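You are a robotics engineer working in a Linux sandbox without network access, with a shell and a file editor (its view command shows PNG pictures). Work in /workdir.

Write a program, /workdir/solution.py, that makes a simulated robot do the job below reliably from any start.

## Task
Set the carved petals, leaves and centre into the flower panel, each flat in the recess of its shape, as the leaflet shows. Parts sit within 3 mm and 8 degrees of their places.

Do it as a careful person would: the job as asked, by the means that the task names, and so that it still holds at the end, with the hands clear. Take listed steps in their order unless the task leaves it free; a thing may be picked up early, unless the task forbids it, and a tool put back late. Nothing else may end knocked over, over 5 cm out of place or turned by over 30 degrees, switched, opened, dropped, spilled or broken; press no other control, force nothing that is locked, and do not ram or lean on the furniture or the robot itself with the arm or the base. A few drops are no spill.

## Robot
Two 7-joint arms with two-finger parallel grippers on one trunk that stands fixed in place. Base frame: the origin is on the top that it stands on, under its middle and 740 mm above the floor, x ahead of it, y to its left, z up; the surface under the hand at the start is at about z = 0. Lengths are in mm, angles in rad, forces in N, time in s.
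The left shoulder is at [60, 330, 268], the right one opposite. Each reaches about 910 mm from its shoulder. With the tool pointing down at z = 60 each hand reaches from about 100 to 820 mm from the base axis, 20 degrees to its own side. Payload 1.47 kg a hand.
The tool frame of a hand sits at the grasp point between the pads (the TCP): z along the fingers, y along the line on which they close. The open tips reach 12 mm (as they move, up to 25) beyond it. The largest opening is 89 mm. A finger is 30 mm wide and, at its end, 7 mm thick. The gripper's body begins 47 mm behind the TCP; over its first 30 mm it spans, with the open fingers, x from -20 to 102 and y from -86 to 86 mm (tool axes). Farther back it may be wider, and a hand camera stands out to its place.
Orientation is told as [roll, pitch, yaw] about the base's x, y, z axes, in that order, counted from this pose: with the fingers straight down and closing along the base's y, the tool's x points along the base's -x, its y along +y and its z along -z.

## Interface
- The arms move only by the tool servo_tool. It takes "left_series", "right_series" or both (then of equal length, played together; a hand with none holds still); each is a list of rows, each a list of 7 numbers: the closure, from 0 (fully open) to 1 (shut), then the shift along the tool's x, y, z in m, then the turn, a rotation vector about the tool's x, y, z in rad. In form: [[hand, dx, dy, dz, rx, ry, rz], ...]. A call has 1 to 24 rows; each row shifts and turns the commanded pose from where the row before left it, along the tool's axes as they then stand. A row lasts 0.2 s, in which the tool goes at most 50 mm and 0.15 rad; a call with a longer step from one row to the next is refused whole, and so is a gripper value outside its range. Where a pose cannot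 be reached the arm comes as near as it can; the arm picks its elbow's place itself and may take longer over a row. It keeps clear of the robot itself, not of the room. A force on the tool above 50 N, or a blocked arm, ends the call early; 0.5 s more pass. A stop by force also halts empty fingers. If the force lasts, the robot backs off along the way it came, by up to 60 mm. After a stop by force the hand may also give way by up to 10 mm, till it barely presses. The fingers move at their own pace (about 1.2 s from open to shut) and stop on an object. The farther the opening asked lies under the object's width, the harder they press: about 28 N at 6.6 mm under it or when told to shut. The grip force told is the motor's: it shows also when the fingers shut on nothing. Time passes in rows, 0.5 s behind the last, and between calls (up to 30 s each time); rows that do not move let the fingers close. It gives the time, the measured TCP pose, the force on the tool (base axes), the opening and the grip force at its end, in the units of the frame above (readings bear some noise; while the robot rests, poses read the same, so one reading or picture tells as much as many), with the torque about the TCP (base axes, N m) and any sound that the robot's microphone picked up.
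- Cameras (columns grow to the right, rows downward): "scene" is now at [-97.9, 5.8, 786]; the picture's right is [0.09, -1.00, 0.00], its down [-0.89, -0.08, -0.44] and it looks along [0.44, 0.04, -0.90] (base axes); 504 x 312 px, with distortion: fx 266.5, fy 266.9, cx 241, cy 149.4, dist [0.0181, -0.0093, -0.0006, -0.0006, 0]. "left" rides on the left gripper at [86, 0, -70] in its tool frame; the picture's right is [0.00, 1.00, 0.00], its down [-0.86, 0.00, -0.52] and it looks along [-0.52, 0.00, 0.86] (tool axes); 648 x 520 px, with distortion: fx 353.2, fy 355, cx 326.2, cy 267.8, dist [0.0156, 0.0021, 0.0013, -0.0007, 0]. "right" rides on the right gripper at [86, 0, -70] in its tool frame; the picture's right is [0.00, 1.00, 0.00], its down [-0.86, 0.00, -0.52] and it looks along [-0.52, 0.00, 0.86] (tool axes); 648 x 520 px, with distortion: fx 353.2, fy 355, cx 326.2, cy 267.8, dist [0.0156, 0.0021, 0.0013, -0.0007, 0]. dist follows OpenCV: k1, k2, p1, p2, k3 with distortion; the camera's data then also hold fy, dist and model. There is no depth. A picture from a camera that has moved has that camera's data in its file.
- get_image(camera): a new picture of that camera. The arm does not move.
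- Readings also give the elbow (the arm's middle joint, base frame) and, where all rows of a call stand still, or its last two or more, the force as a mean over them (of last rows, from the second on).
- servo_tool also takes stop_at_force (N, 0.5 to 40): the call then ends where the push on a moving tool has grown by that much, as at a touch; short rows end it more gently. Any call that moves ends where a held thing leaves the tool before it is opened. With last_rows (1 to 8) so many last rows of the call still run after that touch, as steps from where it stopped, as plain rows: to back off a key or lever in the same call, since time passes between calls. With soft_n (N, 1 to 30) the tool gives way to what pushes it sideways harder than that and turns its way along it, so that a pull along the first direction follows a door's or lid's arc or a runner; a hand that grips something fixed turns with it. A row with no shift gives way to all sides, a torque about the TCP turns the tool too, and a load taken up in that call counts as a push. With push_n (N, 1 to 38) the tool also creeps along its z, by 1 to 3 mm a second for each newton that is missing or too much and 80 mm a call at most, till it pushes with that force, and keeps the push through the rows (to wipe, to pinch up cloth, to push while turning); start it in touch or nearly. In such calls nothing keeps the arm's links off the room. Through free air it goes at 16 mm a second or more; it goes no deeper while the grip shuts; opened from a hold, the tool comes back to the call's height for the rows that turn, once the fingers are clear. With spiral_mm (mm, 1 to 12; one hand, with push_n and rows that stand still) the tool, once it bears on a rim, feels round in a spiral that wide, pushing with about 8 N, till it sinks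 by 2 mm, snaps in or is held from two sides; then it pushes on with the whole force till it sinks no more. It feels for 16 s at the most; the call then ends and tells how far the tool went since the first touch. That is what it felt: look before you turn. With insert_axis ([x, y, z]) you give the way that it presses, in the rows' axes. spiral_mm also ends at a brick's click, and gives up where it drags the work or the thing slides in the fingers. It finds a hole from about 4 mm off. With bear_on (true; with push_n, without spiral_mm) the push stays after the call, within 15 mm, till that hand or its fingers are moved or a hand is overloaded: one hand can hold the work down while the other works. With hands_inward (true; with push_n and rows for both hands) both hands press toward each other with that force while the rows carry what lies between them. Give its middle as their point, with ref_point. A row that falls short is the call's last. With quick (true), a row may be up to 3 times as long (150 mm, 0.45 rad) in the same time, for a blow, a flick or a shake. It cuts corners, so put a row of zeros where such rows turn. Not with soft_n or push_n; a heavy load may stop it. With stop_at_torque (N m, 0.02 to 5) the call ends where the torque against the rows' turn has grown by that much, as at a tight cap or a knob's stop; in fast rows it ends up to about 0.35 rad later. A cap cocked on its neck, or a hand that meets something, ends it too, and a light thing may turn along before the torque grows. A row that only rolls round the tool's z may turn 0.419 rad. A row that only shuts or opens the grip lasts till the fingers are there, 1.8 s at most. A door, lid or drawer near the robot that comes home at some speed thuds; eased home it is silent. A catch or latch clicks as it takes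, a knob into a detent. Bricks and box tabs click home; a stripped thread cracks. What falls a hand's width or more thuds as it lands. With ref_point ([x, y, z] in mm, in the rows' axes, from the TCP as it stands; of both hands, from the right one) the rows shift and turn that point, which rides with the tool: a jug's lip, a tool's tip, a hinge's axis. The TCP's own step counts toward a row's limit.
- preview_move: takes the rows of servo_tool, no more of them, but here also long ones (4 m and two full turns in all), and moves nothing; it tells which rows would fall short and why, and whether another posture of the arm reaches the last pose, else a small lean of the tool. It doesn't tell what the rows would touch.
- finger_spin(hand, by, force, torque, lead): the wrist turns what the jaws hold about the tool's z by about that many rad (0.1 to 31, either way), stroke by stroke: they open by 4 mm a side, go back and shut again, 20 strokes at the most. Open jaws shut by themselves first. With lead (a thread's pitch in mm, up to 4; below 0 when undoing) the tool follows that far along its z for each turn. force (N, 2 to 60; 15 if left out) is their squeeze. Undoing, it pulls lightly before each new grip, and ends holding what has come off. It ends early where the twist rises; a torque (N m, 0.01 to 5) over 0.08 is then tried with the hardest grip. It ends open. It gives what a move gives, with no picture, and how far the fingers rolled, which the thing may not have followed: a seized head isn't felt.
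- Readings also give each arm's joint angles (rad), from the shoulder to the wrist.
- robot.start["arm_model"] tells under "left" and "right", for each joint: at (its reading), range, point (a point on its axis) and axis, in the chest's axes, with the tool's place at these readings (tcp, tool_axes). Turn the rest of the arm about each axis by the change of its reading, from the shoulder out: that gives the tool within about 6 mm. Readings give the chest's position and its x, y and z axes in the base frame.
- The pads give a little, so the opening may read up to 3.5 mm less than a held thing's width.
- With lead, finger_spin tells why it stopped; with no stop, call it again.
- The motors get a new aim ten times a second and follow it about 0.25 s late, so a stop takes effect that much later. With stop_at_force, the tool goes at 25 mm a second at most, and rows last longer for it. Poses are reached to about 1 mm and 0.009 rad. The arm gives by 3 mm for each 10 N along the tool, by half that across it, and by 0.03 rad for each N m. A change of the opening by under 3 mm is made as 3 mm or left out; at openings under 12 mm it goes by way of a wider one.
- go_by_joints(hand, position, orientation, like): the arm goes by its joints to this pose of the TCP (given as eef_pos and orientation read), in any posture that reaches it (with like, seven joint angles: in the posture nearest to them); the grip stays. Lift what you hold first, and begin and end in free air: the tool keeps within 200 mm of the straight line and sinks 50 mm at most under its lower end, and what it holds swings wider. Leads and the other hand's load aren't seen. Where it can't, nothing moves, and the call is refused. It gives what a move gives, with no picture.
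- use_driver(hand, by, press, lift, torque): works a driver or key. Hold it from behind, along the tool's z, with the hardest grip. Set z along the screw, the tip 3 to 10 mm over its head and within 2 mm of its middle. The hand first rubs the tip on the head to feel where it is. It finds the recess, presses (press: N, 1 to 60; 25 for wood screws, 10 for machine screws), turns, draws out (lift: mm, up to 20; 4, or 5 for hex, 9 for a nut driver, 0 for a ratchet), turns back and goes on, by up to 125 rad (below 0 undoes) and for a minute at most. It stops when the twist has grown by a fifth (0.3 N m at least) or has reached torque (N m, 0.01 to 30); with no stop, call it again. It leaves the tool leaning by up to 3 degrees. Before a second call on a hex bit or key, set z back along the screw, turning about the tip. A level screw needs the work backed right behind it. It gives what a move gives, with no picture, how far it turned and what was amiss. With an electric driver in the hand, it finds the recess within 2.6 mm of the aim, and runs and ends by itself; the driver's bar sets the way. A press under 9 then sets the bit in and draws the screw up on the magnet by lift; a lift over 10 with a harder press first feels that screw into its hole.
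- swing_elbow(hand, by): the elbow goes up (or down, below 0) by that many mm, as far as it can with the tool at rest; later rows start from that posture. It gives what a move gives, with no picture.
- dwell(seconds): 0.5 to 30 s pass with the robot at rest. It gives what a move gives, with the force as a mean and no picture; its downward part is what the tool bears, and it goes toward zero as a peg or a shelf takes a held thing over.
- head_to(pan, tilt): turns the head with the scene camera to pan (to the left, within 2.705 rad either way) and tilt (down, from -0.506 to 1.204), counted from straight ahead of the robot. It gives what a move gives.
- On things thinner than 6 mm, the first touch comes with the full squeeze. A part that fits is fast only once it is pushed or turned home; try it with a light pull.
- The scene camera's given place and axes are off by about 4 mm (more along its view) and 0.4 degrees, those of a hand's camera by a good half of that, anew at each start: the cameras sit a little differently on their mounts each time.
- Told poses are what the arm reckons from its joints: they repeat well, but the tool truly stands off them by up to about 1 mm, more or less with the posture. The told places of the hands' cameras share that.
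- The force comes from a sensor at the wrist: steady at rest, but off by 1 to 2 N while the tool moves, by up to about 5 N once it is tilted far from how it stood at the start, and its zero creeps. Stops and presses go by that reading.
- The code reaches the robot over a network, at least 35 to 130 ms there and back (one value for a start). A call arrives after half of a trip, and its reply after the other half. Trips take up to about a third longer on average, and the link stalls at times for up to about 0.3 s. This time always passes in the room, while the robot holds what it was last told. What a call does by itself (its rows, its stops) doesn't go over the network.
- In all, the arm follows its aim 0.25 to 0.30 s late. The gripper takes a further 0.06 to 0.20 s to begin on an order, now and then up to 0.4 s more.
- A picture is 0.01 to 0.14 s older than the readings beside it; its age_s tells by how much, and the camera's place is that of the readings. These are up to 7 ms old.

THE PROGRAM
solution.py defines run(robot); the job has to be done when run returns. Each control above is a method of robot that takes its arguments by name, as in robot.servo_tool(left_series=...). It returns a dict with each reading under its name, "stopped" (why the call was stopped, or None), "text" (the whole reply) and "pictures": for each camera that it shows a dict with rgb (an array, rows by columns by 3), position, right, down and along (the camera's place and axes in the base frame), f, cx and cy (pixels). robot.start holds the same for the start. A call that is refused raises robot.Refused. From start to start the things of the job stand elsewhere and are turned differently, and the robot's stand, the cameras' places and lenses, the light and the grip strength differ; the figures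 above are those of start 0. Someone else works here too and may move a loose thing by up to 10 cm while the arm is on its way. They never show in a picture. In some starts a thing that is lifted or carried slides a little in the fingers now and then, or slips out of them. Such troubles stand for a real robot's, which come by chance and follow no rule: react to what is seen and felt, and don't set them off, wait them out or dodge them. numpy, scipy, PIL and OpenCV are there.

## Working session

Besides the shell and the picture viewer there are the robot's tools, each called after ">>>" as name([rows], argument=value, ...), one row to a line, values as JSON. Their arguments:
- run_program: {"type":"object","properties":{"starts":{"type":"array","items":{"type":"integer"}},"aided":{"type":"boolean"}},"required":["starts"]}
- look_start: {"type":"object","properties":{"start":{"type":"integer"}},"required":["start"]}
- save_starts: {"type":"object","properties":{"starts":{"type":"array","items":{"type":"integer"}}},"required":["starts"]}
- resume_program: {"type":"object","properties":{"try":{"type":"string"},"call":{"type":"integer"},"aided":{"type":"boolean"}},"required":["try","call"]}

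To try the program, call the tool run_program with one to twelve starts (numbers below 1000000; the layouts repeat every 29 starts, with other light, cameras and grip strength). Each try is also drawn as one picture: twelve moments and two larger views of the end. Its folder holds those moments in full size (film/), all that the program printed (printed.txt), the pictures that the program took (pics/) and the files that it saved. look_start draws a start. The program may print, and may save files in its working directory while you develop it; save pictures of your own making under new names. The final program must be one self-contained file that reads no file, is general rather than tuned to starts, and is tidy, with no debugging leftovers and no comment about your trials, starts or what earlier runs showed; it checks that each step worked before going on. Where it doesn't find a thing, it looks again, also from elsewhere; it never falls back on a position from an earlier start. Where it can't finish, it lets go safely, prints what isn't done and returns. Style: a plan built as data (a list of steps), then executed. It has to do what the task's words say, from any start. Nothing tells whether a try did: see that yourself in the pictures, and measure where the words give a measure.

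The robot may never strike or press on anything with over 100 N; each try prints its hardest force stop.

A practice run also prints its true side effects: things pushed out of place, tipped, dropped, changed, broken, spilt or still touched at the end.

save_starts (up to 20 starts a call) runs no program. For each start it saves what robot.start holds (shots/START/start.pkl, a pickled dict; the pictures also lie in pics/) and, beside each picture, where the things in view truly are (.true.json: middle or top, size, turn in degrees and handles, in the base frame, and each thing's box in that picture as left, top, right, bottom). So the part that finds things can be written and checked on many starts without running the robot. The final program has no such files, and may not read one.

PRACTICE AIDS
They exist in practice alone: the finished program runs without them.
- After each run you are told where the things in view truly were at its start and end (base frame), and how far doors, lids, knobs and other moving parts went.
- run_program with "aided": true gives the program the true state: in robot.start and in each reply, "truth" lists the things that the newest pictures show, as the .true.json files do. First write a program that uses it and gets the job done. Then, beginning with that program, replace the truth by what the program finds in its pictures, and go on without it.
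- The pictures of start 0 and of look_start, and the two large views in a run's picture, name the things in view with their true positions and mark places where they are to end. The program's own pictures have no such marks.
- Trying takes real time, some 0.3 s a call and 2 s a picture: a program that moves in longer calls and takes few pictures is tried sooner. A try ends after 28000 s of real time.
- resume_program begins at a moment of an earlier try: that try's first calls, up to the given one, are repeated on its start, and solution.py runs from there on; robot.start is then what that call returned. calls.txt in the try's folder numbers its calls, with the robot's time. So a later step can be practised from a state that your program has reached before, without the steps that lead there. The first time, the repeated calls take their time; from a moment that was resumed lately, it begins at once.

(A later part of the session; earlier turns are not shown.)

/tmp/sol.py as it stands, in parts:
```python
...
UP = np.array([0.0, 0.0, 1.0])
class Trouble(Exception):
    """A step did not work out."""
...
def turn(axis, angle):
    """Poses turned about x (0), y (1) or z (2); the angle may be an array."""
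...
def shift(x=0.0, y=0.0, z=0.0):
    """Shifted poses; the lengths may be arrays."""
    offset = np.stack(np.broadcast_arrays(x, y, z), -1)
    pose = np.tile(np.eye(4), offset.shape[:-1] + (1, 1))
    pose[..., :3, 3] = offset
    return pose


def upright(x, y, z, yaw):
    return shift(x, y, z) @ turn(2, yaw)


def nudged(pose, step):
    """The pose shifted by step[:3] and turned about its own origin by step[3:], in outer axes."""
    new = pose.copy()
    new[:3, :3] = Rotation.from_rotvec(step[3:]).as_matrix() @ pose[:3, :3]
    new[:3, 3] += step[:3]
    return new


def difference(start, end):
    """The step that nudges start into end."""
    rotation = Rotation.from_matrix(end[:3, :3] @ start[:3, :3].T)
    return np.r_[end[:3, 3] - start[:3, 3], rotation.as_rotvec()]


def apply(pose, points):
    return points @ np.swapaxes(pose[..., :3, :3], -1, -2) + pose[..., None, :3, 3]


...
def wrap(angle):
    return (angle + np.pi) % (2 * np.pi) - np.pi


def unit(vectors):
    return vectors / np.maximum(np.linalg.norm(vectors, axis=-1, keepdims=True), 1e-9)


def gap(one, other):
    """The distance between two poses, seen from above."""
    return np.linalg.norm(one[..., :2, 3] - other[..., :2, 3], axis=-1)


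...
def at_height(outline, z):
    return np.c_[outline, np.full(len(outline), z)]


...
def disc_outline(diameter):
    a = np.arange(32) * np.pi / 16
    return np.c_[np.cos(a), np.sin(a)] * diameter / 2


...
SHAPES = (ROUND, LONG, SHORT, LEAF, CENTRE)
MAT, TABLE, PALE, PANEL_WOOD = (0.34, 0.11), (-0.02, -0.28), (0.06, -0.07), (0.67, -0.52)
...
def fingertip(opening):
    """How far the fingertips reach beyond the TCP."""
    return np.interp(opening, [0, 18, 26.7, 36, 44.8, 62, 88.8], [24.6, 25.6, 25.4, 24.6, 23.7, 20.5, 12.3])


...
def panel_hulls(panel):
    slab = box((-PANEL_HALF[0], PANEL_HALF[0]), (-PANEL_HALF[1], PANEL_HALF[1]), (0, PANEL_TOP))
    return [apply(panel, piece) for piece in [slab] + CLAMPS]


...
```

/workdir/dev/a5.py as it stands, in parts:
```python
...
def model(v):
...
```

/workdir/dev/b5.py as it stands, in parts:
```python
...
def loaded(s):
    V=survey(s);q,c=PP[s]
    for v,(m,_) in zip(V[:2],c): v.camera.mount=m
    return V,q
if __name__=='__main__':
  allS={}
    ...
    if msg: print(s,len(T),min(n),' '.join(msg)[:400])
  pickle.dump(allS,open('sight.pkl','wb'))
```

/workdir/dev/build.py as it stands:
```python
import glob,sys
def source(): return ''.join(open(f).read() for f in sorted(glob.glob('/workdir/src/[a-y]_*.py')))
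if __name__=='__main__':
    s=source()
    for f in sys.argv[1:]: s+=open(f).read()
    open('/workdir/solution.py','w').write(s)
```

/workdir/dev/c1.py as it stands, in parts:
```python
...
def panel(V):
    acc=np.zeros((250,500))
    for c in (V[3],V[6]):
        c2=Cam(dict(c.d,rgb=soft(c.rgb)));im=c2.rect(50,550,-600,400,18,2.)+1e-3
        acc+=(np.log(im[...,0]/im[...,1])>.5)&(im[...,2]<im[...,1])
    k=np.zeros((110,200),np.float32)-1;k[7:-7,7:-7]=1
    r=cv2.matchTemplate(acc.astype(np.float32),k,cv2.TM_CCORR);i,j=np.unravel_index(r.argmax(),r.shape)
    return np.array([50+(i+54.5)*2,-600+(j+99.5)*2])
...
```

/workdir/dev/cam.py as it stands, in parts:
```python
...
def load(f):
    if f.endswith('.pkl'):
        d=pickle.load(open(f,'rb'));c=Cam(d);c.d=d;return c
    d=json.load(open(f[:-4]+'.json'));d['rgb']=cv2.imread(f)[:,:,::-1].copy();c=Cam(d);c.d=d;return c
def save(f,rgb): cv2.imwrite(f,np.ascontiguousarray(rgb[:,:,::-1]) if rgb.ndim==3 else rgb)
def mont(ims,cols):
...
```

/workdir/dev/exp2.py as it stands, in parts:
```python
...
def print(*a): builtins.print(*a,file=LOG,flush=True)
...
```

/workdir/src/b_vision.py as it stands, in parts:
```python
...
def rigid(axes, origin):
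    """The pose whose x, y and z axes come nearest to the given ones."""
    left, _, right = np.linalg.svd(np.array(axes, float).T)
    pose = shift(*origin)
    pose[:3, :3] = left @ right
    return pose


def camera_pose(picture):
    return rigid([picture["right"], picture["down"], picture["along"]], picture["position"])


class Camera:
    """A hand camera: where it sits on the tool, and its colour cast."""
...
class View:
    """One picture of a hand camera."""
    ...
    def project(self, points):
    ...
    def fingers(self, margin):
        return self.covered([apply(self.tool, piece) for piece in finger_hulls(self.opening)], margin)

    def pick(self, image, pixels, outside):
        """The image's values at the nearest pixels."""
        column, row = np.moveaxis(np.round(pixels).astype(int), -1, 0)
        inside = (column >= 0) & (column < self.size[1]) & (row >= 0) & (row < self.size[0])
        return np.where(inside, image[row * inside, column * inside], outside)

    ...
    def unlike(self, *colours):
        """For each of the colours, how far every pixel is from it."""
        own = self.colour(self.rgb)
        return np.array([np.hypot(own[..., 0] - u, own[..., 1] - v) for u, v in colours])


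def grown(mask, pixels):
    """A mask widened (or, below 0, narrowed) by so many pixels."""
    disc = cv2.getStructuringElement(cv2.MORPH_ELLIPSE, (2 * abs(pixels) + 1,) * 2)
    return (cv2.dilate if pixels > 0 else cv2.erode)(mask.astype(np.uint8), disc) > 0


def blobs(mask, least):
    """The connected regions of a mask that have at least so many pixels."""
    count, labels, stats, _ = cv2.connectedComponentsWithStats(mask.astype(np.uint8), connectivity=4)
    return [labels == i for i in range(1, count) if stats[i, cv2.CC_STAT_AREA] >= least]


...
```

```bash
cd /workdir; cat > src/d_room.py <<'E'


# ---------------------------------------------------------------- what stands in the way

# Convex bodies are kept as their extents along these directions.
FACETS = np.r_[at_height(disc_outline(2), 0), unit(at_height(disc_outline(2)[::2], 1)), [UP, -UP]]


class Solid:
    """A convex body, given by points in its own frame."""

    def __init__(self, pose, points):
        self.inverse, self.extents = np.linalg.inv(pose), (points @ FACETS.T).max(0)
        self.hull = apply(pose, points)

    def lower(self, distances, points):
        """Lowers the points' distances to what this body leaves them."""
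        near = ((points > self.hull.min(0) - 25) & (points < self.hull.max(0) + 25)).all(-1)
        own = (apply(self.inverse, points[near]) @ FACETS.T - self.extents).max(-1)
        distances[near] = np.minimum(distances[near], own)


def trunk_posts(shoulders):
    """The robot's upright parts as (x, y, radius, height): the mast, and each arm's flange and column."""
    posts = [(0.0, 0.0, 50.0, 900.0)]
    for x, y, z in shoulders:
        posts += [(x, y, 64.0, 14.0), (x, y, 50.0, 150.0), (x, y, 66.0, z + 70)]
    return posts


def ground_pixels(view, known):
    """The pixels that show the bare mat or table, or one of the known low things."""
    mat, table, pale, *wood = view.unlike(MAT, TABLE, PALE, *[shape.colour for shape in SHAPES])
    bare = (np.minimum(mat, table) < np.minimum(pale, np.min(wood, 0))) & ((mat < 0.25) | (table < 0.2))
    ground = cv2.blur((bare | view.covered(known, 3)).astype(np.float32), (5, 5)) > 0.45
    ground = ~np.any([np.zeros_like(ground)] + blobs(grown(grown(~ground, -4), 4), 300), 0)
    return np.any([np.zeros_like(ground)] + blobs(ground, 2500), 0)


class Room:
    """The space that unknown things may fill: whatever no camera has looked through."""

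    CORNER, CELL, COUNT = np.array([-120.0, -900.0, 4.0]), np.array([5.0, 5.0, 8.0]), (192, 361, 35)

    def __init__(self, views, known, posts):
        self.posts = posts
        post_hulls = [np.r_[at_height(disc_outline(2 * radius + 16) + [x, y], 0),
                            at_height(disc_outline(2 * radius + 16) + [x, y], min(height, 300))]
                      for x, y, radius, height in posts]
        shown = []
        for view in views:
            facing = [hull for hull in post_hulls if ((hull - view.eye) @ view.pose[:3, 2]).min() > 10]
            blind = view.fingers(12) | view.covered(facing)
            shown.append(np.where(blind, 0, np.where(ground_pixels(view, known), 1, 2)).astype(np.uint8))
        floor = np.moveaxis(np.indices(self.COUNT[:2]), 0, -1).reshape(-1, 2) * self.CELL[:2] + self.CORNER[:2]
        self.filled = np.zeros(self.COUNT, bool)
        below = np.ones(self.COUNT[:2], bool)
        for level in range(self.COUNT[2]):
            points = at_height(floor, self.CORNER[2] + level * self.CELL[2])
            sights = np.array([view.pick(image, view.project(points), 0) for view, image in zip(views, shown)])
            free, covered = ((sights == code).any(0).reshape(below.shape) for code in (1, 2))
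            below = ~free & grown(below, 1) & (covered | below & (level > 0))
            below = grown(grown(below, -1), 1)
            self.filled[..., level] = below
        self.distance = ndimage.distance_transform_edt(
            np.pad(~self.filled, ((0, 0), (0, 0), (0, 14)), constant_values=True), self.CELL).astype(np.float32)

    def distances(self, points, solids):
        """How far points are from the table, the robot's trunk, the unknown things and the given solids."""
        cells = np.moveaxis((points - self.CORNER) / self.CELL, -1, 0)
        distances = ndimage.map_coordinates(self.distance, cells, order=1, mode="nearest") - 4
        distances = np.minimum(distances, points[..., 2])
        for x, y, radius, height in self.posts:
            beside = np.hypot(points[..., 0] - x, points[..., 1] - y) - radius
            distances = np.minimum(distances, np.maximum(beside, points[..., 2] - height))
        for solid in solids:
            solid.lower(distances, points)
        return distances
E
cat > dev/b7.py <<'E'
from S import *
from b5 import loaded
A=pickle.load(open('sight.pkl','rb'));SH={s.name:s for s in SHAPES}
def parts_of(s):
    P=[]
    for n,pose,sc,i in sorted(A[s],key=lambda x:-x[2]):
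        if sc>.74 and all(gap(pose,q)>20 for _,q in P): P.append((SH[n],pose))
    return P
POSTS=trunk_posts([(60,330,268),(60,-330,268)])
def top(room,P):
    H=(room.filled*(np.arange(35)*8+8)).max(2);im=cv2.applyColorMap((H*255/280).astype(np.uint8),cv2.COLORMAP_TURBO)[...,::-1].copy();im[H==0]=0
    im=cv2.resize(im,None,fx=1.5,fy=1.5,interpolation=0)
    for sh,p in P: cv2.circle(im,(int((p[1,3]+900)*.3),int((p[0,3]+120)*.3)),4,(255,255,255),-1)
    return im
if __name__=='__main__':
    ims=[]
    for s in map(int,sys.argv[1:]):
        V,q=loaded(s);P=parts_of(s);t=time.time()
        room=Room(V,panel_hulls(q)+[apply(p,sh.points) for sh,p in P],POSTS);print(s,len(P),'%.1f'%(time.time()-t),end='; ')
        ims.append(top(room,P));cv2.putText(ims[-1],str(s),(5,15),0,.5,(255,255,255))
    save('o.png',mont(ims,3))
E
cd dev; python b7.py 0 1 2 3 5 9 11 12 14 19 22 27
```

```text
0 19 2.5; 1 19 2.5; 2 19 2.5; 3 18 2.5; 5 19 2.5; 9 19 2.3; 11 19 2.4; 12 19 2.4; 14 19 2.5; 19 19 2.5; 22 19 2.6; 27 19 2.4; 
```

View /workdir/dev/o.png

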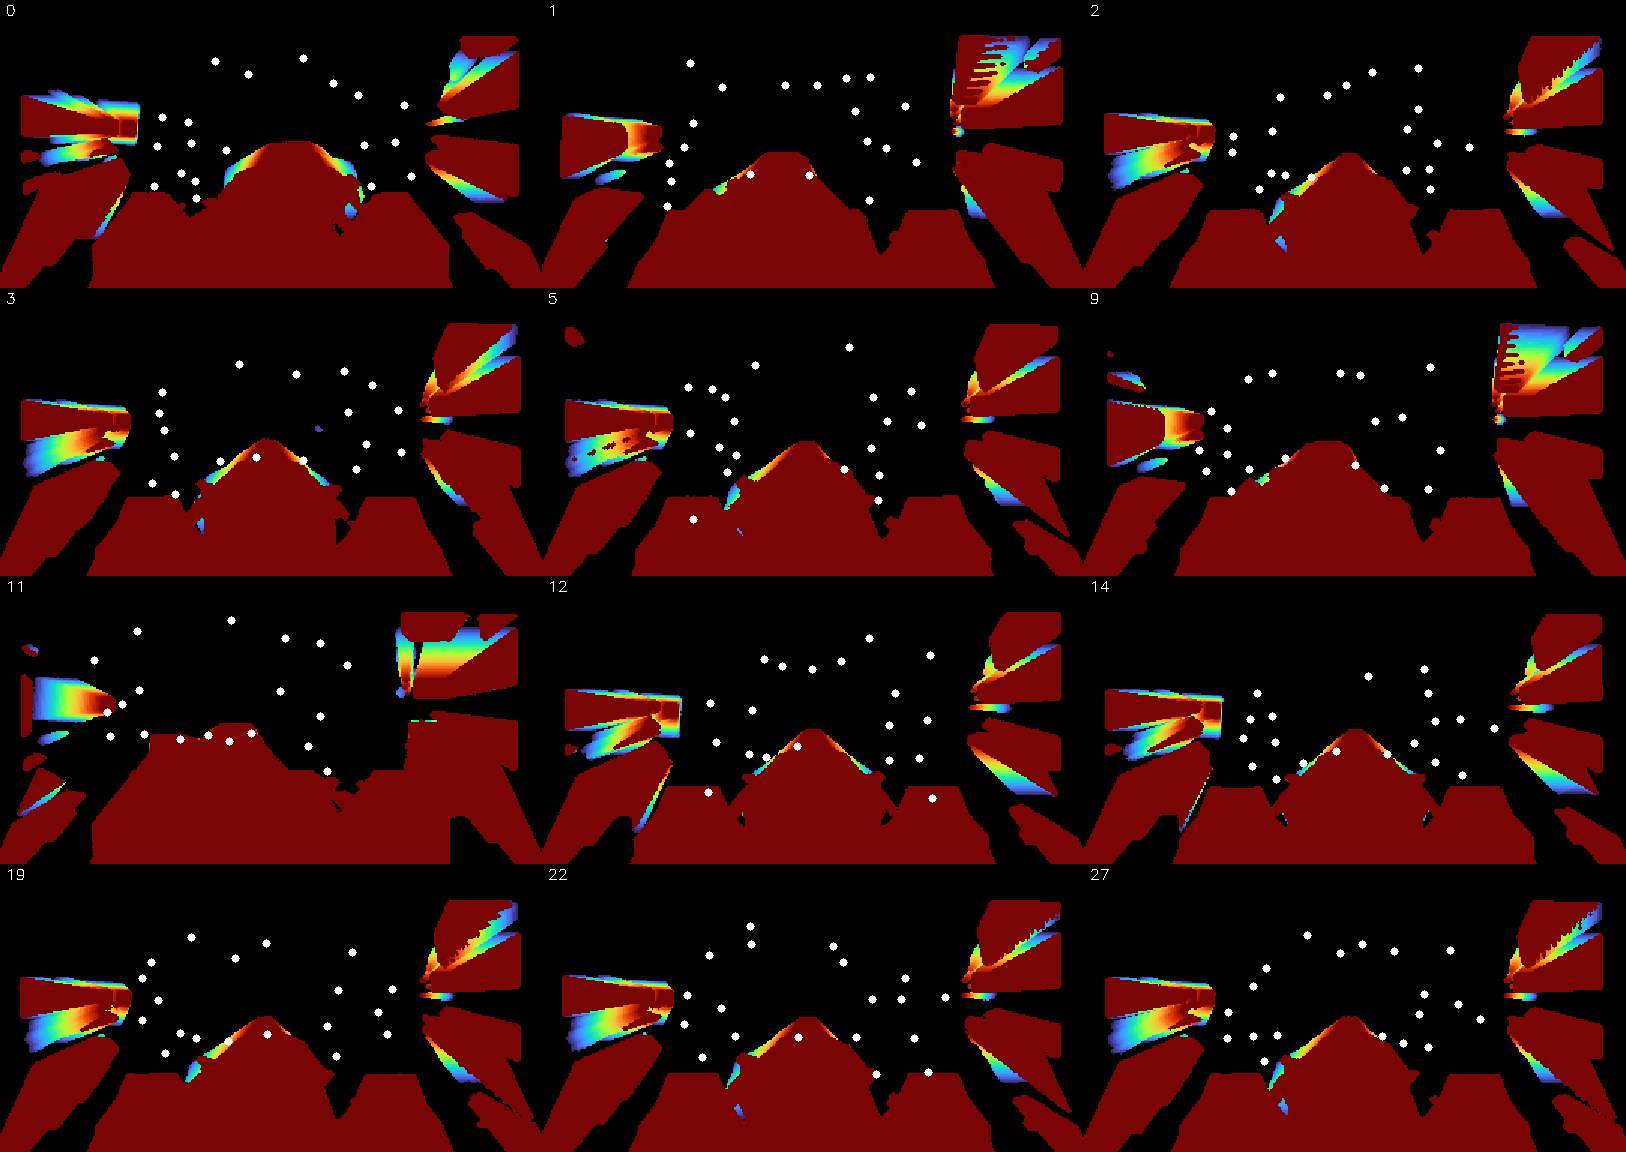

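```bash
cd /workdir; python - <<'E'
s=open('src/d_room.py').read()
a=s.index("        below = np.ones(self.COUNT[:2], bool)");b=s.index("        self.distance = ")
s=s[:a]+'''        below = np.zeros(self.COUNT[:2], bool)
        for level in range(self.COUNT[2]):
            points = at_height(floor, self.CORNER[2] + level * self.CELL[2])
            sights = np.array([view.pick(image, view.project(points), 0) for view, image in zip(views, shown)])
            free, covered = ((sights == code).any(0).reshape(below.shape) for code in (1, 2))
            filled = grown(grown(~free & (covered | below), -1), 1)
            if level == 0:
                # Things overhang only where their footprint has a notch, as a folded card does.
                footprint = grown(grown(filled, 20), -20) | filled
            below = filled & footprint & (grown(below, 1) | (level == 0))
            self.filled[..., level] = below
'''+s[b:]
s=s.replace('''    def __init__(self, views, known, posts):
        self.posts = posts
''','''    def __init__(self, views, known, posts):
''')
s=s.replace("def distances(self, points, solids):","def distances(self, points, posts, solids):").replace("in self.posts:","in posts:")
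a=s.index("def trunk_posts");b=s.index("def ground_pixels")
s=s[:a]+'''# The robot's upright parts, as (x, y, radius, height).
MAST = (0.0, 0.0, 50.0, 900.0)


def base_posts(shoulder):
    x, y, z = shoulder
    return [(x, y, 64.0, 14.0), (x, y, 50.0, 150.0), (x, y, 64.0, z + 70)]


'''+s[b:]
open('src/d_room.py','w').write(s)
E
cat > src/e_arm.py <<'E'


# ---------------------------------------------------------------- the arms

DOWN = np.diag([-1.0, 1.0, -1.0, 1.0])
UPPER_ARM, FOREARM, FOREARM_BEND = 297.7, 351.2, 0.2225
WRIST_BACK, WRIST_ASIDE = 247.0, 76.0
REACH = (150.0, 625.0)
MOST_TWIST = 2.45


def hand_spheres(opening):
    """Spheres round the gripper, the camera and the wrist, in the tool's frame; the radii include a margin."""
    tip, pad = fingertip(opening), opening / 2
    pieces = [(box(np.linspace(-15, 15, 7), (pad, pad + 7), tip - np.array([0, 4, 10, 17])), 1.0),
              (box((-15, 0, 15), (pad, pad + 13), tip - np.array([18, 30, 42])), 2.5),
              (box((-18, 18), (pad + 24,), (tip - 44,)), 5.0),
              (box((-20, 20), (pad + 42,), (-52, -80)), 6.0),
              (box((60, 102), (0, 45), (-52, -85)), 6.0),
              (box((0,), (18,), (-95,)), 46.0),
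              (box((0,), (0,), (-135, -175, -215, -250)), 54.0)]
    points = np.concatenate([np.r_[piece, piece * [1, -1, 1]] for piece, _ in pieces])
    return points, np.concatenate([np.full(2 * len(piece), radius) for piece, radius in pieces])


def split_turn(pose):
    """The tool's yaw, and its lean from straight down as a rotation vector in the yawed frame."""
    rotation = Rotation.from_matrix((pose @ DOWN)[:3, :3])
    yaw = 2 * np.arctan2(*rotation.as_quat()[2:])
    return yaw, (Rotation.from_rotvec(-yaw * UP) * rotation).as_rotvec()


def line(start, end, pace=10.0):
    """Poses along the straight way from start to end, both included."""
    step = difference(start, end)
    count = int(np.ceil(max(np.linalg.norm(step[:3]), 200 * np.linalg.norm(step[3:])) / pace)) + 1
    return np.array([nudged(start, step * share) for share in np.linspace(0, 1, max(count, 2))])


def paced(path, stride):
    """The poses that successive rows reach along a path, starting and ending gently."""
    steps = np.array([difference(a, b) for a, b in zip(path, path[1:])])
    rows = np.maximum(np.linalg.norm(steps[:, :3], axis=1) / stride, np.linalg.norm(steps[:, 3:], axis=1) / 0.135)
    run = np.r_[0, np.cumsum(rows + 1e-9)]
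    shares = np.ones(int(np.ceil(run[-1] + 1)) if run[-1] > 0.5 else 1)
    shares[[0, -1]] = 0.5
    marks = np.interp(np.cumsum(shares) / shares.sum() * run[-1], run, np.arange(len(run)))
    index = np.minimum(marks.astype(int), len(steps) - 1)
    return [nudged(path[i], steps[i] * (mark - i)) for i, mark in zip(index, marks)]


class Arm:
    """One arm: its readings, what it can reach, and its moves."""

    def __init__(self, robot, side):
        self.robot, self.side, self.reading = robot, side, robot.start
        self.model = robot.start["arm_model"][side]
        self.shoulder = np.add(self.model["point"][1], robot.start["chest position"])
        self.aim = self.pose
        self.asked = self.opening
        picture = robot.start["pictures"].get(side) or robot.get_image(camera=side)["pictures"][side]
        self.camera = Camera(np.linalg.inv(self.pose) @ camera_pose(picture))

    @property
    def pose(self):
        pose = shift(*self.reading[self.side + "_eef_pos"])
        pose[:3, :3] = Rotation.from_euler("xyz", self.reading[self.side + "_orientation"]).as_matrix()
        return pose @ DOWN

    @property
    def opening(self):
        return self.reading[self.side + "_gripper_width"]

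    @property
    def twist(self):
        """The last joint's angle about the tool's z."""
        sense = np.dot(self.model["axis"][6], self.model["tool_axes"][2])
        return self.reading[self.side + "_joint angles"][6] * np.sign(sense)

    def posture(self, poses):
        """With the elbow up: whether the poses are in easy reach, the last joint's angle, the wrist and the elbow."""
        along = poses[:, :3, 2]
        head = poses[:, :3, 3] - WRIST_BACK * along - self.shoulder
        aside = unit(head * [1, 1, 0])
        for _ in range(8):
            wrist = head - WRIST_ASIDE * aside
            span, ahead = np.linalg.norm(wrist, axis=1), unit(wrist * [1, 1, 0])
            corner = np.arccos(np.clip((span ** 2 + FOREARM ** 2 - UPPER_ARM ** 2) / (2 * span * FOREARM), -1, 1))
            slope = (np.arcsin(wrist[:, 2] / span) - corner)[:, None]
            forearm = ahead * np.cos(slope - FOREARM_BEND) + UP * np.sin(slope - FOREARM_BEND)
            bend = (forearm * along).sum(1)
            aside = unit(forearm - bend[:, None] * along)
        elbow = wrist - FOREARM * (ahead * np.cos(slope) + UP * np.sin(slope))
        twist = np.arctan2((np.cross(aside, poses[:, :3, 0]) * along).sum(1), (aside * poses[:, :3, 0]).sum(1))
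        easy = ((span > REACH[0]) & (span < REACH[1]) & (abs(bend) < 0.95) & ((aside * ahead).sum(1) > -0.2)
                & (ahead[:, 0] > -0.75) & (np.hypot(wrist[:, 0], wrist[:, 1]) > 90)
                & (np.linalg.norm(head - WRIST_ASIDE * aside - wrist, axis=1) < 3))
        return easy, twist, wrist + self.shoulder, elbow + self.shoulder

    def sweep(self, start, end, curved):
        """Poses from start to end that turn the tool the way round that the last joint allows.

        The way is straight, or curved round the shoulder.
        """
        ends = np.array([start, end])
        (yaw0, lean0), (yaw1, lean1) = split_turn(start), split_turn(end)
        offsets = ends[:, :3, 3] - self.shoulder
        bearings = np.arctan2(offsets[:, 1], offsets[:, 0])
        twists = self.posture(ends)[1]
        expected = bearings[1] - bearings[0] - (twists[1] - twists[0])
        yawing = expected + wrap(yaw1 - yaw0 - expected)
        size = max(np.linalg.norm(offsets[1] - offsets[0]), 150 * abs(yawing), 200 * np.linalg.norm(lean1 - lean0))
        shares = np.linspace(0, 1, int(size / 12) + 2)[:, None]
        places = offsets[0] + shares * (offsets[1] - offsets[0])
        if curved:
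            radii = np.hypot(offsets[:, 0], offsets[:, 1])
            bearing = bearings[0] + shares * (bearings[1] - bearings[0])
            places[:, :2] = (radii[0] + shares * (radii[1] - radii[0])) * np.c_[np.cos(bearing), np.sin(bearing)]
        poses = upright(*(places + self.shoulder).T, yaw0 + yawing * shares[:, 0])
        poses[:, :3, :3] = poses[:, :3, :3] @ Rotation.from_rotvec(lean0 + shares * (lean1 - lean0)).as_matrix()
        return poses @ DOWN

    def rows(self, poses):
        closure = float(np.clip(1 - self.asked / FULL_OPENING, 0, 1))
        steps = [difference(np.eye(4), np.linalg.inv(a) @ b) for a, b in zip([self.aim, *poses], poses)]
        return [[closure, *map(float, step[:3] / 1000), *map(float, step[3:])] for step in steps]

    def would_reach(self, legs):
        """Asks the robot whether the arm can follow these legs from where it is."""
        marks = max(1, 24 // len(legs))
        poses = [leg[i] for leg in legs for i in np.unique(np.linspace(0, len(leg) - 1, marks + 1).astype(int)[1:])]
        return "fall short" not in self.robot.preview_move(**{self.side + "_series": self.rows(poses)})["text"]

    def play(self, poses, **options):
        """Moves through the poses, one row each; gives the reason if the move was stopped."""
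        for first in range(0, len(poses), 24):
            batch = poses[first:first + 24]
            self.reading = self.robot.servo_tool(**{self.side + "_series": self.rows(batch)}, **options)
            stopped = self.reading["stopped"]
            if stopped and "on the row's line" in stopped:
                way = np.concatenate([line(a, b, 0.2) for a, b in zip([self.aim, *batch], batch)])
                self.aim = way[np.linalg.norm(way[:, :3, 3] - self.pose[:3, 3], axis=1).argmin()]
            elif stopped or "push_n" in options:
                self.aim = self.pose
            else:
                self.aim = batch[-1]
            if stopped:
                return stopped
        return None

    def follow(self, legs, stride=45.0):
        """Moves freely along the legs and makes sure that the tool arrives."""
        stopped = self.play([pose for leg in legs for pose in paced(leg, stride)])
        if stopped:
            raise Trouble(f"the {self.side} hand {stopped}")
        if self.astray():
            self.play([self.aim] * 3)
        if self.astray():
            self.aim = self.pose
            raise Trouble(f"the {self.side} hand did not arrive")

    def astray(self):
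        miss = difference(self.aim, self.pose)
        return np.linalg.norm(miss[:3]) > 3 or np.linalg.norm(miss[3:]) > 0.03

    def go(self, pose, stride=25.0):
        self.follow([line(self.aim, pose)], stride)

    def lift(self, height):
        self.go(shift(z=height) @ self.aim)

    def feel_to(self, pose, force):
        """Moves slowly to the pose, or till the tool meets that force; tells whether it was stopped."""
        return bool(self.play(list(line(self.aim, pose, 4.0)[1:]), stop_at_force=force))

    def set_opening(self, opening):
        self.asked = opening
        self.play([self.aim])

    def look(self):
        return View(self.robot.get_image(camera=self.side)["pictures"][self.side], self.camera, self.opening)

    def looking(self, eye, yaw, slant=0.0):
        """The tool pose that puts the camera at a point, looking down, or slanted back over the fingers."""
        level = upright(*eye, yaw) @ turn(1, slant) @ rigid([[0, 1, 0], [1, 0, 0], -UP], (0, 0, 0))
        return level @ np.linalg.inv(self.camera.mount)
E
cat > src/f_plan.py <<'E'


# ---------------------------------------------------------------- choosing grips and ways

HOVER, CARRY = 65.0, 48.0
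WIDE, NARROW = 18.0, 7.0

# Grips as arrays: the tool's pose in the part's frame, the part's width between the pads, and a cost.
Grips = namedtuple("Grips", "poses widths costs")
Move = namedtuple("Move", "arm part grip width opening target recess")


@dataclass(eq=False)
class Part:
    shape: Shape
    pose: np.ndarray
    score: float
    failures: int = 0


def solid_of(shape, pose):
    return Solid(pose, shape.points * [1, 1, 1 + 1 / shape.height])


def grips_for(shape, heights, most_skew):
    """Grips with level pads: by closing direction, lean about it, place along the fingers' ends and height.

    The skew is the angle between the closing direction and the line through both contacts.
    """
    poses, widths, costs = [], [], []
    for closing in np.arange(24) * np.pi / 12:
        outline = shape.outline @ turn(2, closing)[:2, :2]
        near, far = (outline[side * outline[:, 1] > (side * outline[:, 1]).max() - 0.15].mean(0) for side in (1, -1))
        width, skew = np.ptp(outline[:, 1]), abs(np.arctan((near[0] - far[0]) / (near[1] - far[1])))
        if skew > most_skew or width > FULL_OPENING - WIDE:
            continue
        middle = (near[0] + far[0]) / 2, (outline[:, 1].max() + outline[:, 1].min()) / 2
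        for lean in np.radians([0, 10, -10, 20, -20, 30, -27, 42, 55]):
            for along in (0, 5, -5, 9, -9, 13, -13):
                if abs(along - 5 * np.sign(-lean)) > 10:
                    continue
                for height in heights:
                    poses.append(turn(2, closing) @ shift(*middle, height) @ turn(1, lean) @ DOWN
                                 @ shift(-along, 0, -fingertip(width)))
                    widths.append(width)
                    costs.append(3 * skew + 1.5 * abs(lean) + (along / 12) ** 2 * np.cos(2 * lean)
                                 + 0.25 * (height - heights[0]) + 0.06 * (width - np.ptp(shape.outline[:, 1])))
    return Grips(np.array(poses), np.array(widths), np.array(costs))


GRIP_HEIGHTS = {ROUND: (8.5, 11.0), LONG: (8.0, 9.5), SHORT: (8.0, 9.5), LEAF: (8.0, 9.5), CENTRE: (23.0,)}


class Planner:
    """Knows where everything is, and finds grips and ways that keep clear of it."""

    def __init__(self, arms):
        self.arms = arms
        self.panel = self.room = None
        self.loose, self.seated = [], set()
        self.exact = {shape: grips_for(shape, GRIP_HEIGHTS[shape], 0.25) for shape in SHAPES}
        self.rough = {shape: grips_for(shape, shape.shoulder - np.array([8.0, 5.0]), 0.75) for shape in SHAPES}

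    def seat(self, recess):
        return self.panel @ RECESSES[recess].pose

    def vacant(self, shape):
        return [i for i, recess in enumerate(RECESSES) if recess.shape is shape and i not in self.seated]

    def standing(self, without=None):
        """Shapes and poses of all parts, loose or set."""
        return ([(part.shape, part.pose) for part in self.loose if part is not without]
                + [(RECESSES[i].shape, self.seat(i)) for i in self.seated])

    def solids(self, without=None):
        return ([Solid(self.panel, hull) for hull in panel_hulls(np.eye(4))]
                + [solid_of(*part) for part in self.standing(without)])

    def posts(self, arm):
        other = next(other for other in self.arms if other is not arm)
        return [MAST, *base_posts(arm.shoulder), *base_posts(other.shoulder), (*other.shoulder[:2], 70.0, 700.0)]

    def clearance(self, arm, poses, openings, solids, load=None, most_twist=MOST_TWIST):
        """The room to spare round the arm at each pose; far below 0 where the pose is out of easy reach.

        The load is a held part's points in the tool's frame.
        """
        easy, twist, wrist, elbow = arm.posture(poses)
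        spare = np.where(easy & (abs(twist) < most_twist), 30.0, -99.0)
        openings = np.round(np.broadcast_to(openings, len(poses)), 1)
        for opening in np.unique(openings[spare > 0]):
            group = (openings == opening) & (spare > 0)
            points, radii = hand_spheres(opening)
            if load is not None:
                points, radii = np.r_[points, load], np.r_[radii, np.zeros(len(load))]
            forearm = wrist[group, None] + (elbow - wrist)[group, None] * np.linspace(0, 1, 6)[:, None]
            points = np.concatenate([apply(poses[group], points), forearm], 1)
            distances = self.room.distances(points, self.posts(arm), solids)
            spare[group] = (distances - np.r_[radii, np.full(6, 62.0)]).min(1)
        return spare

    def standing_cost(self, arm, poses, widths, spread, solids):
        """What it costs to come down to each pose and to work the fingers there; infinite where it cannot be."""
        spare = np.full(len(poses), 30.0)
        for height, extra in ((0, spread), (0, 0), (12, spread), (HOVER / 2, spread), (HOVER, spread)):
            left = np.flatnonzero(spare > 0)
            spare[left] = np.minimum(spare[left], self.clearance(
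                arm, shift(z=height) @ poses[left], widths[left] + extra, solids))
        twist = arm.posture(poses)[1]
        return np.where(spare > 0, 1.2 / (1 + np.maximum(spare, 0)) + (twist / MOST_TWIST) ** 4, np.inf)

    def pick_costs(self, arm, part, grips):
        """For each grip, the cost of taking the part with it and the opening to come with."""
        solids, poses = self.solids(part), part.pose @ grips.poses
        costs = self.standing_cost(arm, poses, grips.widths, WIDE, solids)
        tight = ~np.isfinite(costs)
        costs[tight] = 1 + self.standing_cost(arm, poses[tight], grips.widths[tight], NARROW, solids)
        return costs + grips.costs, grips.widths + np.where(tight, NARROW, WIDE)

    def targets(self, shape):
        """The recesses to be filled next and the part's poses in them; the ring of round petals grows at its ends."""
        vacant = self.vacant(shape)
        if shape is ROUND:
            vacant = [i for i in vacant if {(i + 1) % 8, (i - 1) % 8} & self.seated] or vacant
        return [(i, self.seat(i)) for i in vacant]

    def direct_moves(self, parts):
        """Moves that take one of the parts (all of one kind) straight to a recess, the cheapest first."""
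        shape, options = parts[0].shape, []
        grips, solids = self.exact[shape], self.solids()
        for arm in self.arms:
            targets = self.targets(shape)
            if shape is CENTRE:
                targets = [(i, seat @ turn(2, k * np.pi / 2)) for i, seat in targets for k in range(4)]
            places = np.array([self.standing_cost(arm, seat @ grips.poses, grips.widths, NARROW, solids)
                               for _, seat in targets])
            usable = np.flatnonzero(np.isfinite(places).any(0))
            subset = Grips(*(column[usable] for column in grips))
            for part in parts:
                costs, openings = self.pick_costs(arm, part, subset)
                ways = np.array([difference(arm.aim, shift(z=HOVER) @ part.pose @ grip) for grip in subset.poses])
                effort = np.linalg.norm(ways.reshape(-1, 6) / [600, 600, 600, 3, 3, 3], axis=1)
                totals = costs + places[:, usable] + np.minimum(3 * effort, 0.4 + effort) + 2 * part.failures
                for t, g in zip(*np.unravel_index(np.argsort(totals, axis=None)[:6], totals.shape)):
                    if np.isfinite(totals[t, g]):
                        options.append((totals[t, g], Move(arm, part, subset.poses[g], subset.widths[g],
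                                                           openings[g], targets[t][1], targets[t][0])))
        return [move for _, move in sorted(options, key=lambda option: option[0])]

    def free_spots(self, part):
        """Places on the table with ample room for a part, the nearest to the panel first."""
        spots = apply(self.panel, box(np.arange(-180, 181, 15), np.arange(-420, 421, 15), (10,)))
        solids = self.solids(part)
        posts = self.posts(self.arms[0])
        ring = at_height(disc_outline(2)[::2], 0)
        room = np.zeros(len(spots))
        for radius in (0, 20, 35, 50, 60):
            clear = self.room.distances(spots[:, None] + radius * ring, posts, solids).min(1) > 7
            room = np.where(clear & (room >= radius - 20), radius + 1, room)
        reach = np.min([np.linalg.norm(spots - arm.shoulder, axis=1) for arm in self.arms], 0)
        costs = np.linalg.norm(spots - self.panel[:3, 3], axis=1) - 6 * room + 2 * np.maximum(400 - reach, 0)
        chosen = []
        for spot in spots[[i for i in np.argsort(costs) if room[i] > 35]]:
            if all(np.linalg.norm(spot - other) > 60 for other in chosen):
                chosen.append(spot)
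        return [shift(x, y) for x, y, _ in chosen[:8]]

    def staging_moves(self, parts):
        """Moves that put one of the parts down elsewhere, from where it can go straight to a recess."""
        picks = []
        for part in parts:
            grips = self.rough[part.shape]
            for arm in self.arms:
                costs, openings = self.pick_costs(arm, part, grips)
                picks += [(costs[g] + 2 * part.failures, Move(arm, part, grips.poses[g], grips.widths[g],
                                                              openings[g], None, None))
                          for g in np.argsort(costs)[:3] if np.isfinite(costs[g])]
        for _, move in sorted(picks, key=lambda pick: pick[0])[:8]:
            for spot in self.free_spots(move.part):
                targets = spot @ turn(2, np.arange(8) * np.pi / 4)
                costs = self.standing_cost(move.arm, targets @ move.grip, np.full(8, move.width), WIDE,
                                           self.solids(move.part))
                for k in np.argsort(costs)[:np.isfinite(costs).sum()]:
                    former, move.part.pose = move.part.pose, targets[k]
                    onward = self.direct_moves([move.part])
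                    move.part.pose = former
                    if onward:
                        yield move._replace(target=targets[k])
                        break

    def route(self, arm, start, end, opening, solids, load=None):
        """Legs from one pose to another that keep clear of everything, as low as can be; None if there are none."""
        lower, upper = sorted([start[2, 3], end[2, 3]])
        for level in [None] + [upper + extra for extra in (0, 40, 100, 180, 280) if upper + extra < 420]:
            a, b = (pose if level is None else shift(z=level - pose[2, 3]) @ pose for pose in (start, end))
            for curved in (False, True):
                legs = [line(start, a), arm.sweep(a, b, curved), line(b, end)]
                poses = np.concatenate(legs)
                spare = self.clearance(arm, poses, opening, solids, load, MOST_TWIST + 0.25)
                # Near its ends, a way may have as little room as they have.
                from_ends = np.minimum(*[np.linalg.norm(poses[:, :3, 3] - pose[:3, 3], axis=1) for pose in (start, end)])
                needed = np.minimum(10, min(spare[0], spare[-1], 10) - 1 + 0.15 * from_ends)
                if (spare > np.maximum(needed, -10)).all() and abs(np.diff(arm.posture(poses)[1])).max() < 1:
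                    return [leg for leg in legs if np.abs(leg[0] - leg[-1]).max() > 1e-3] or legs[1:2]
        return None
E
```

```text
(no output)
```

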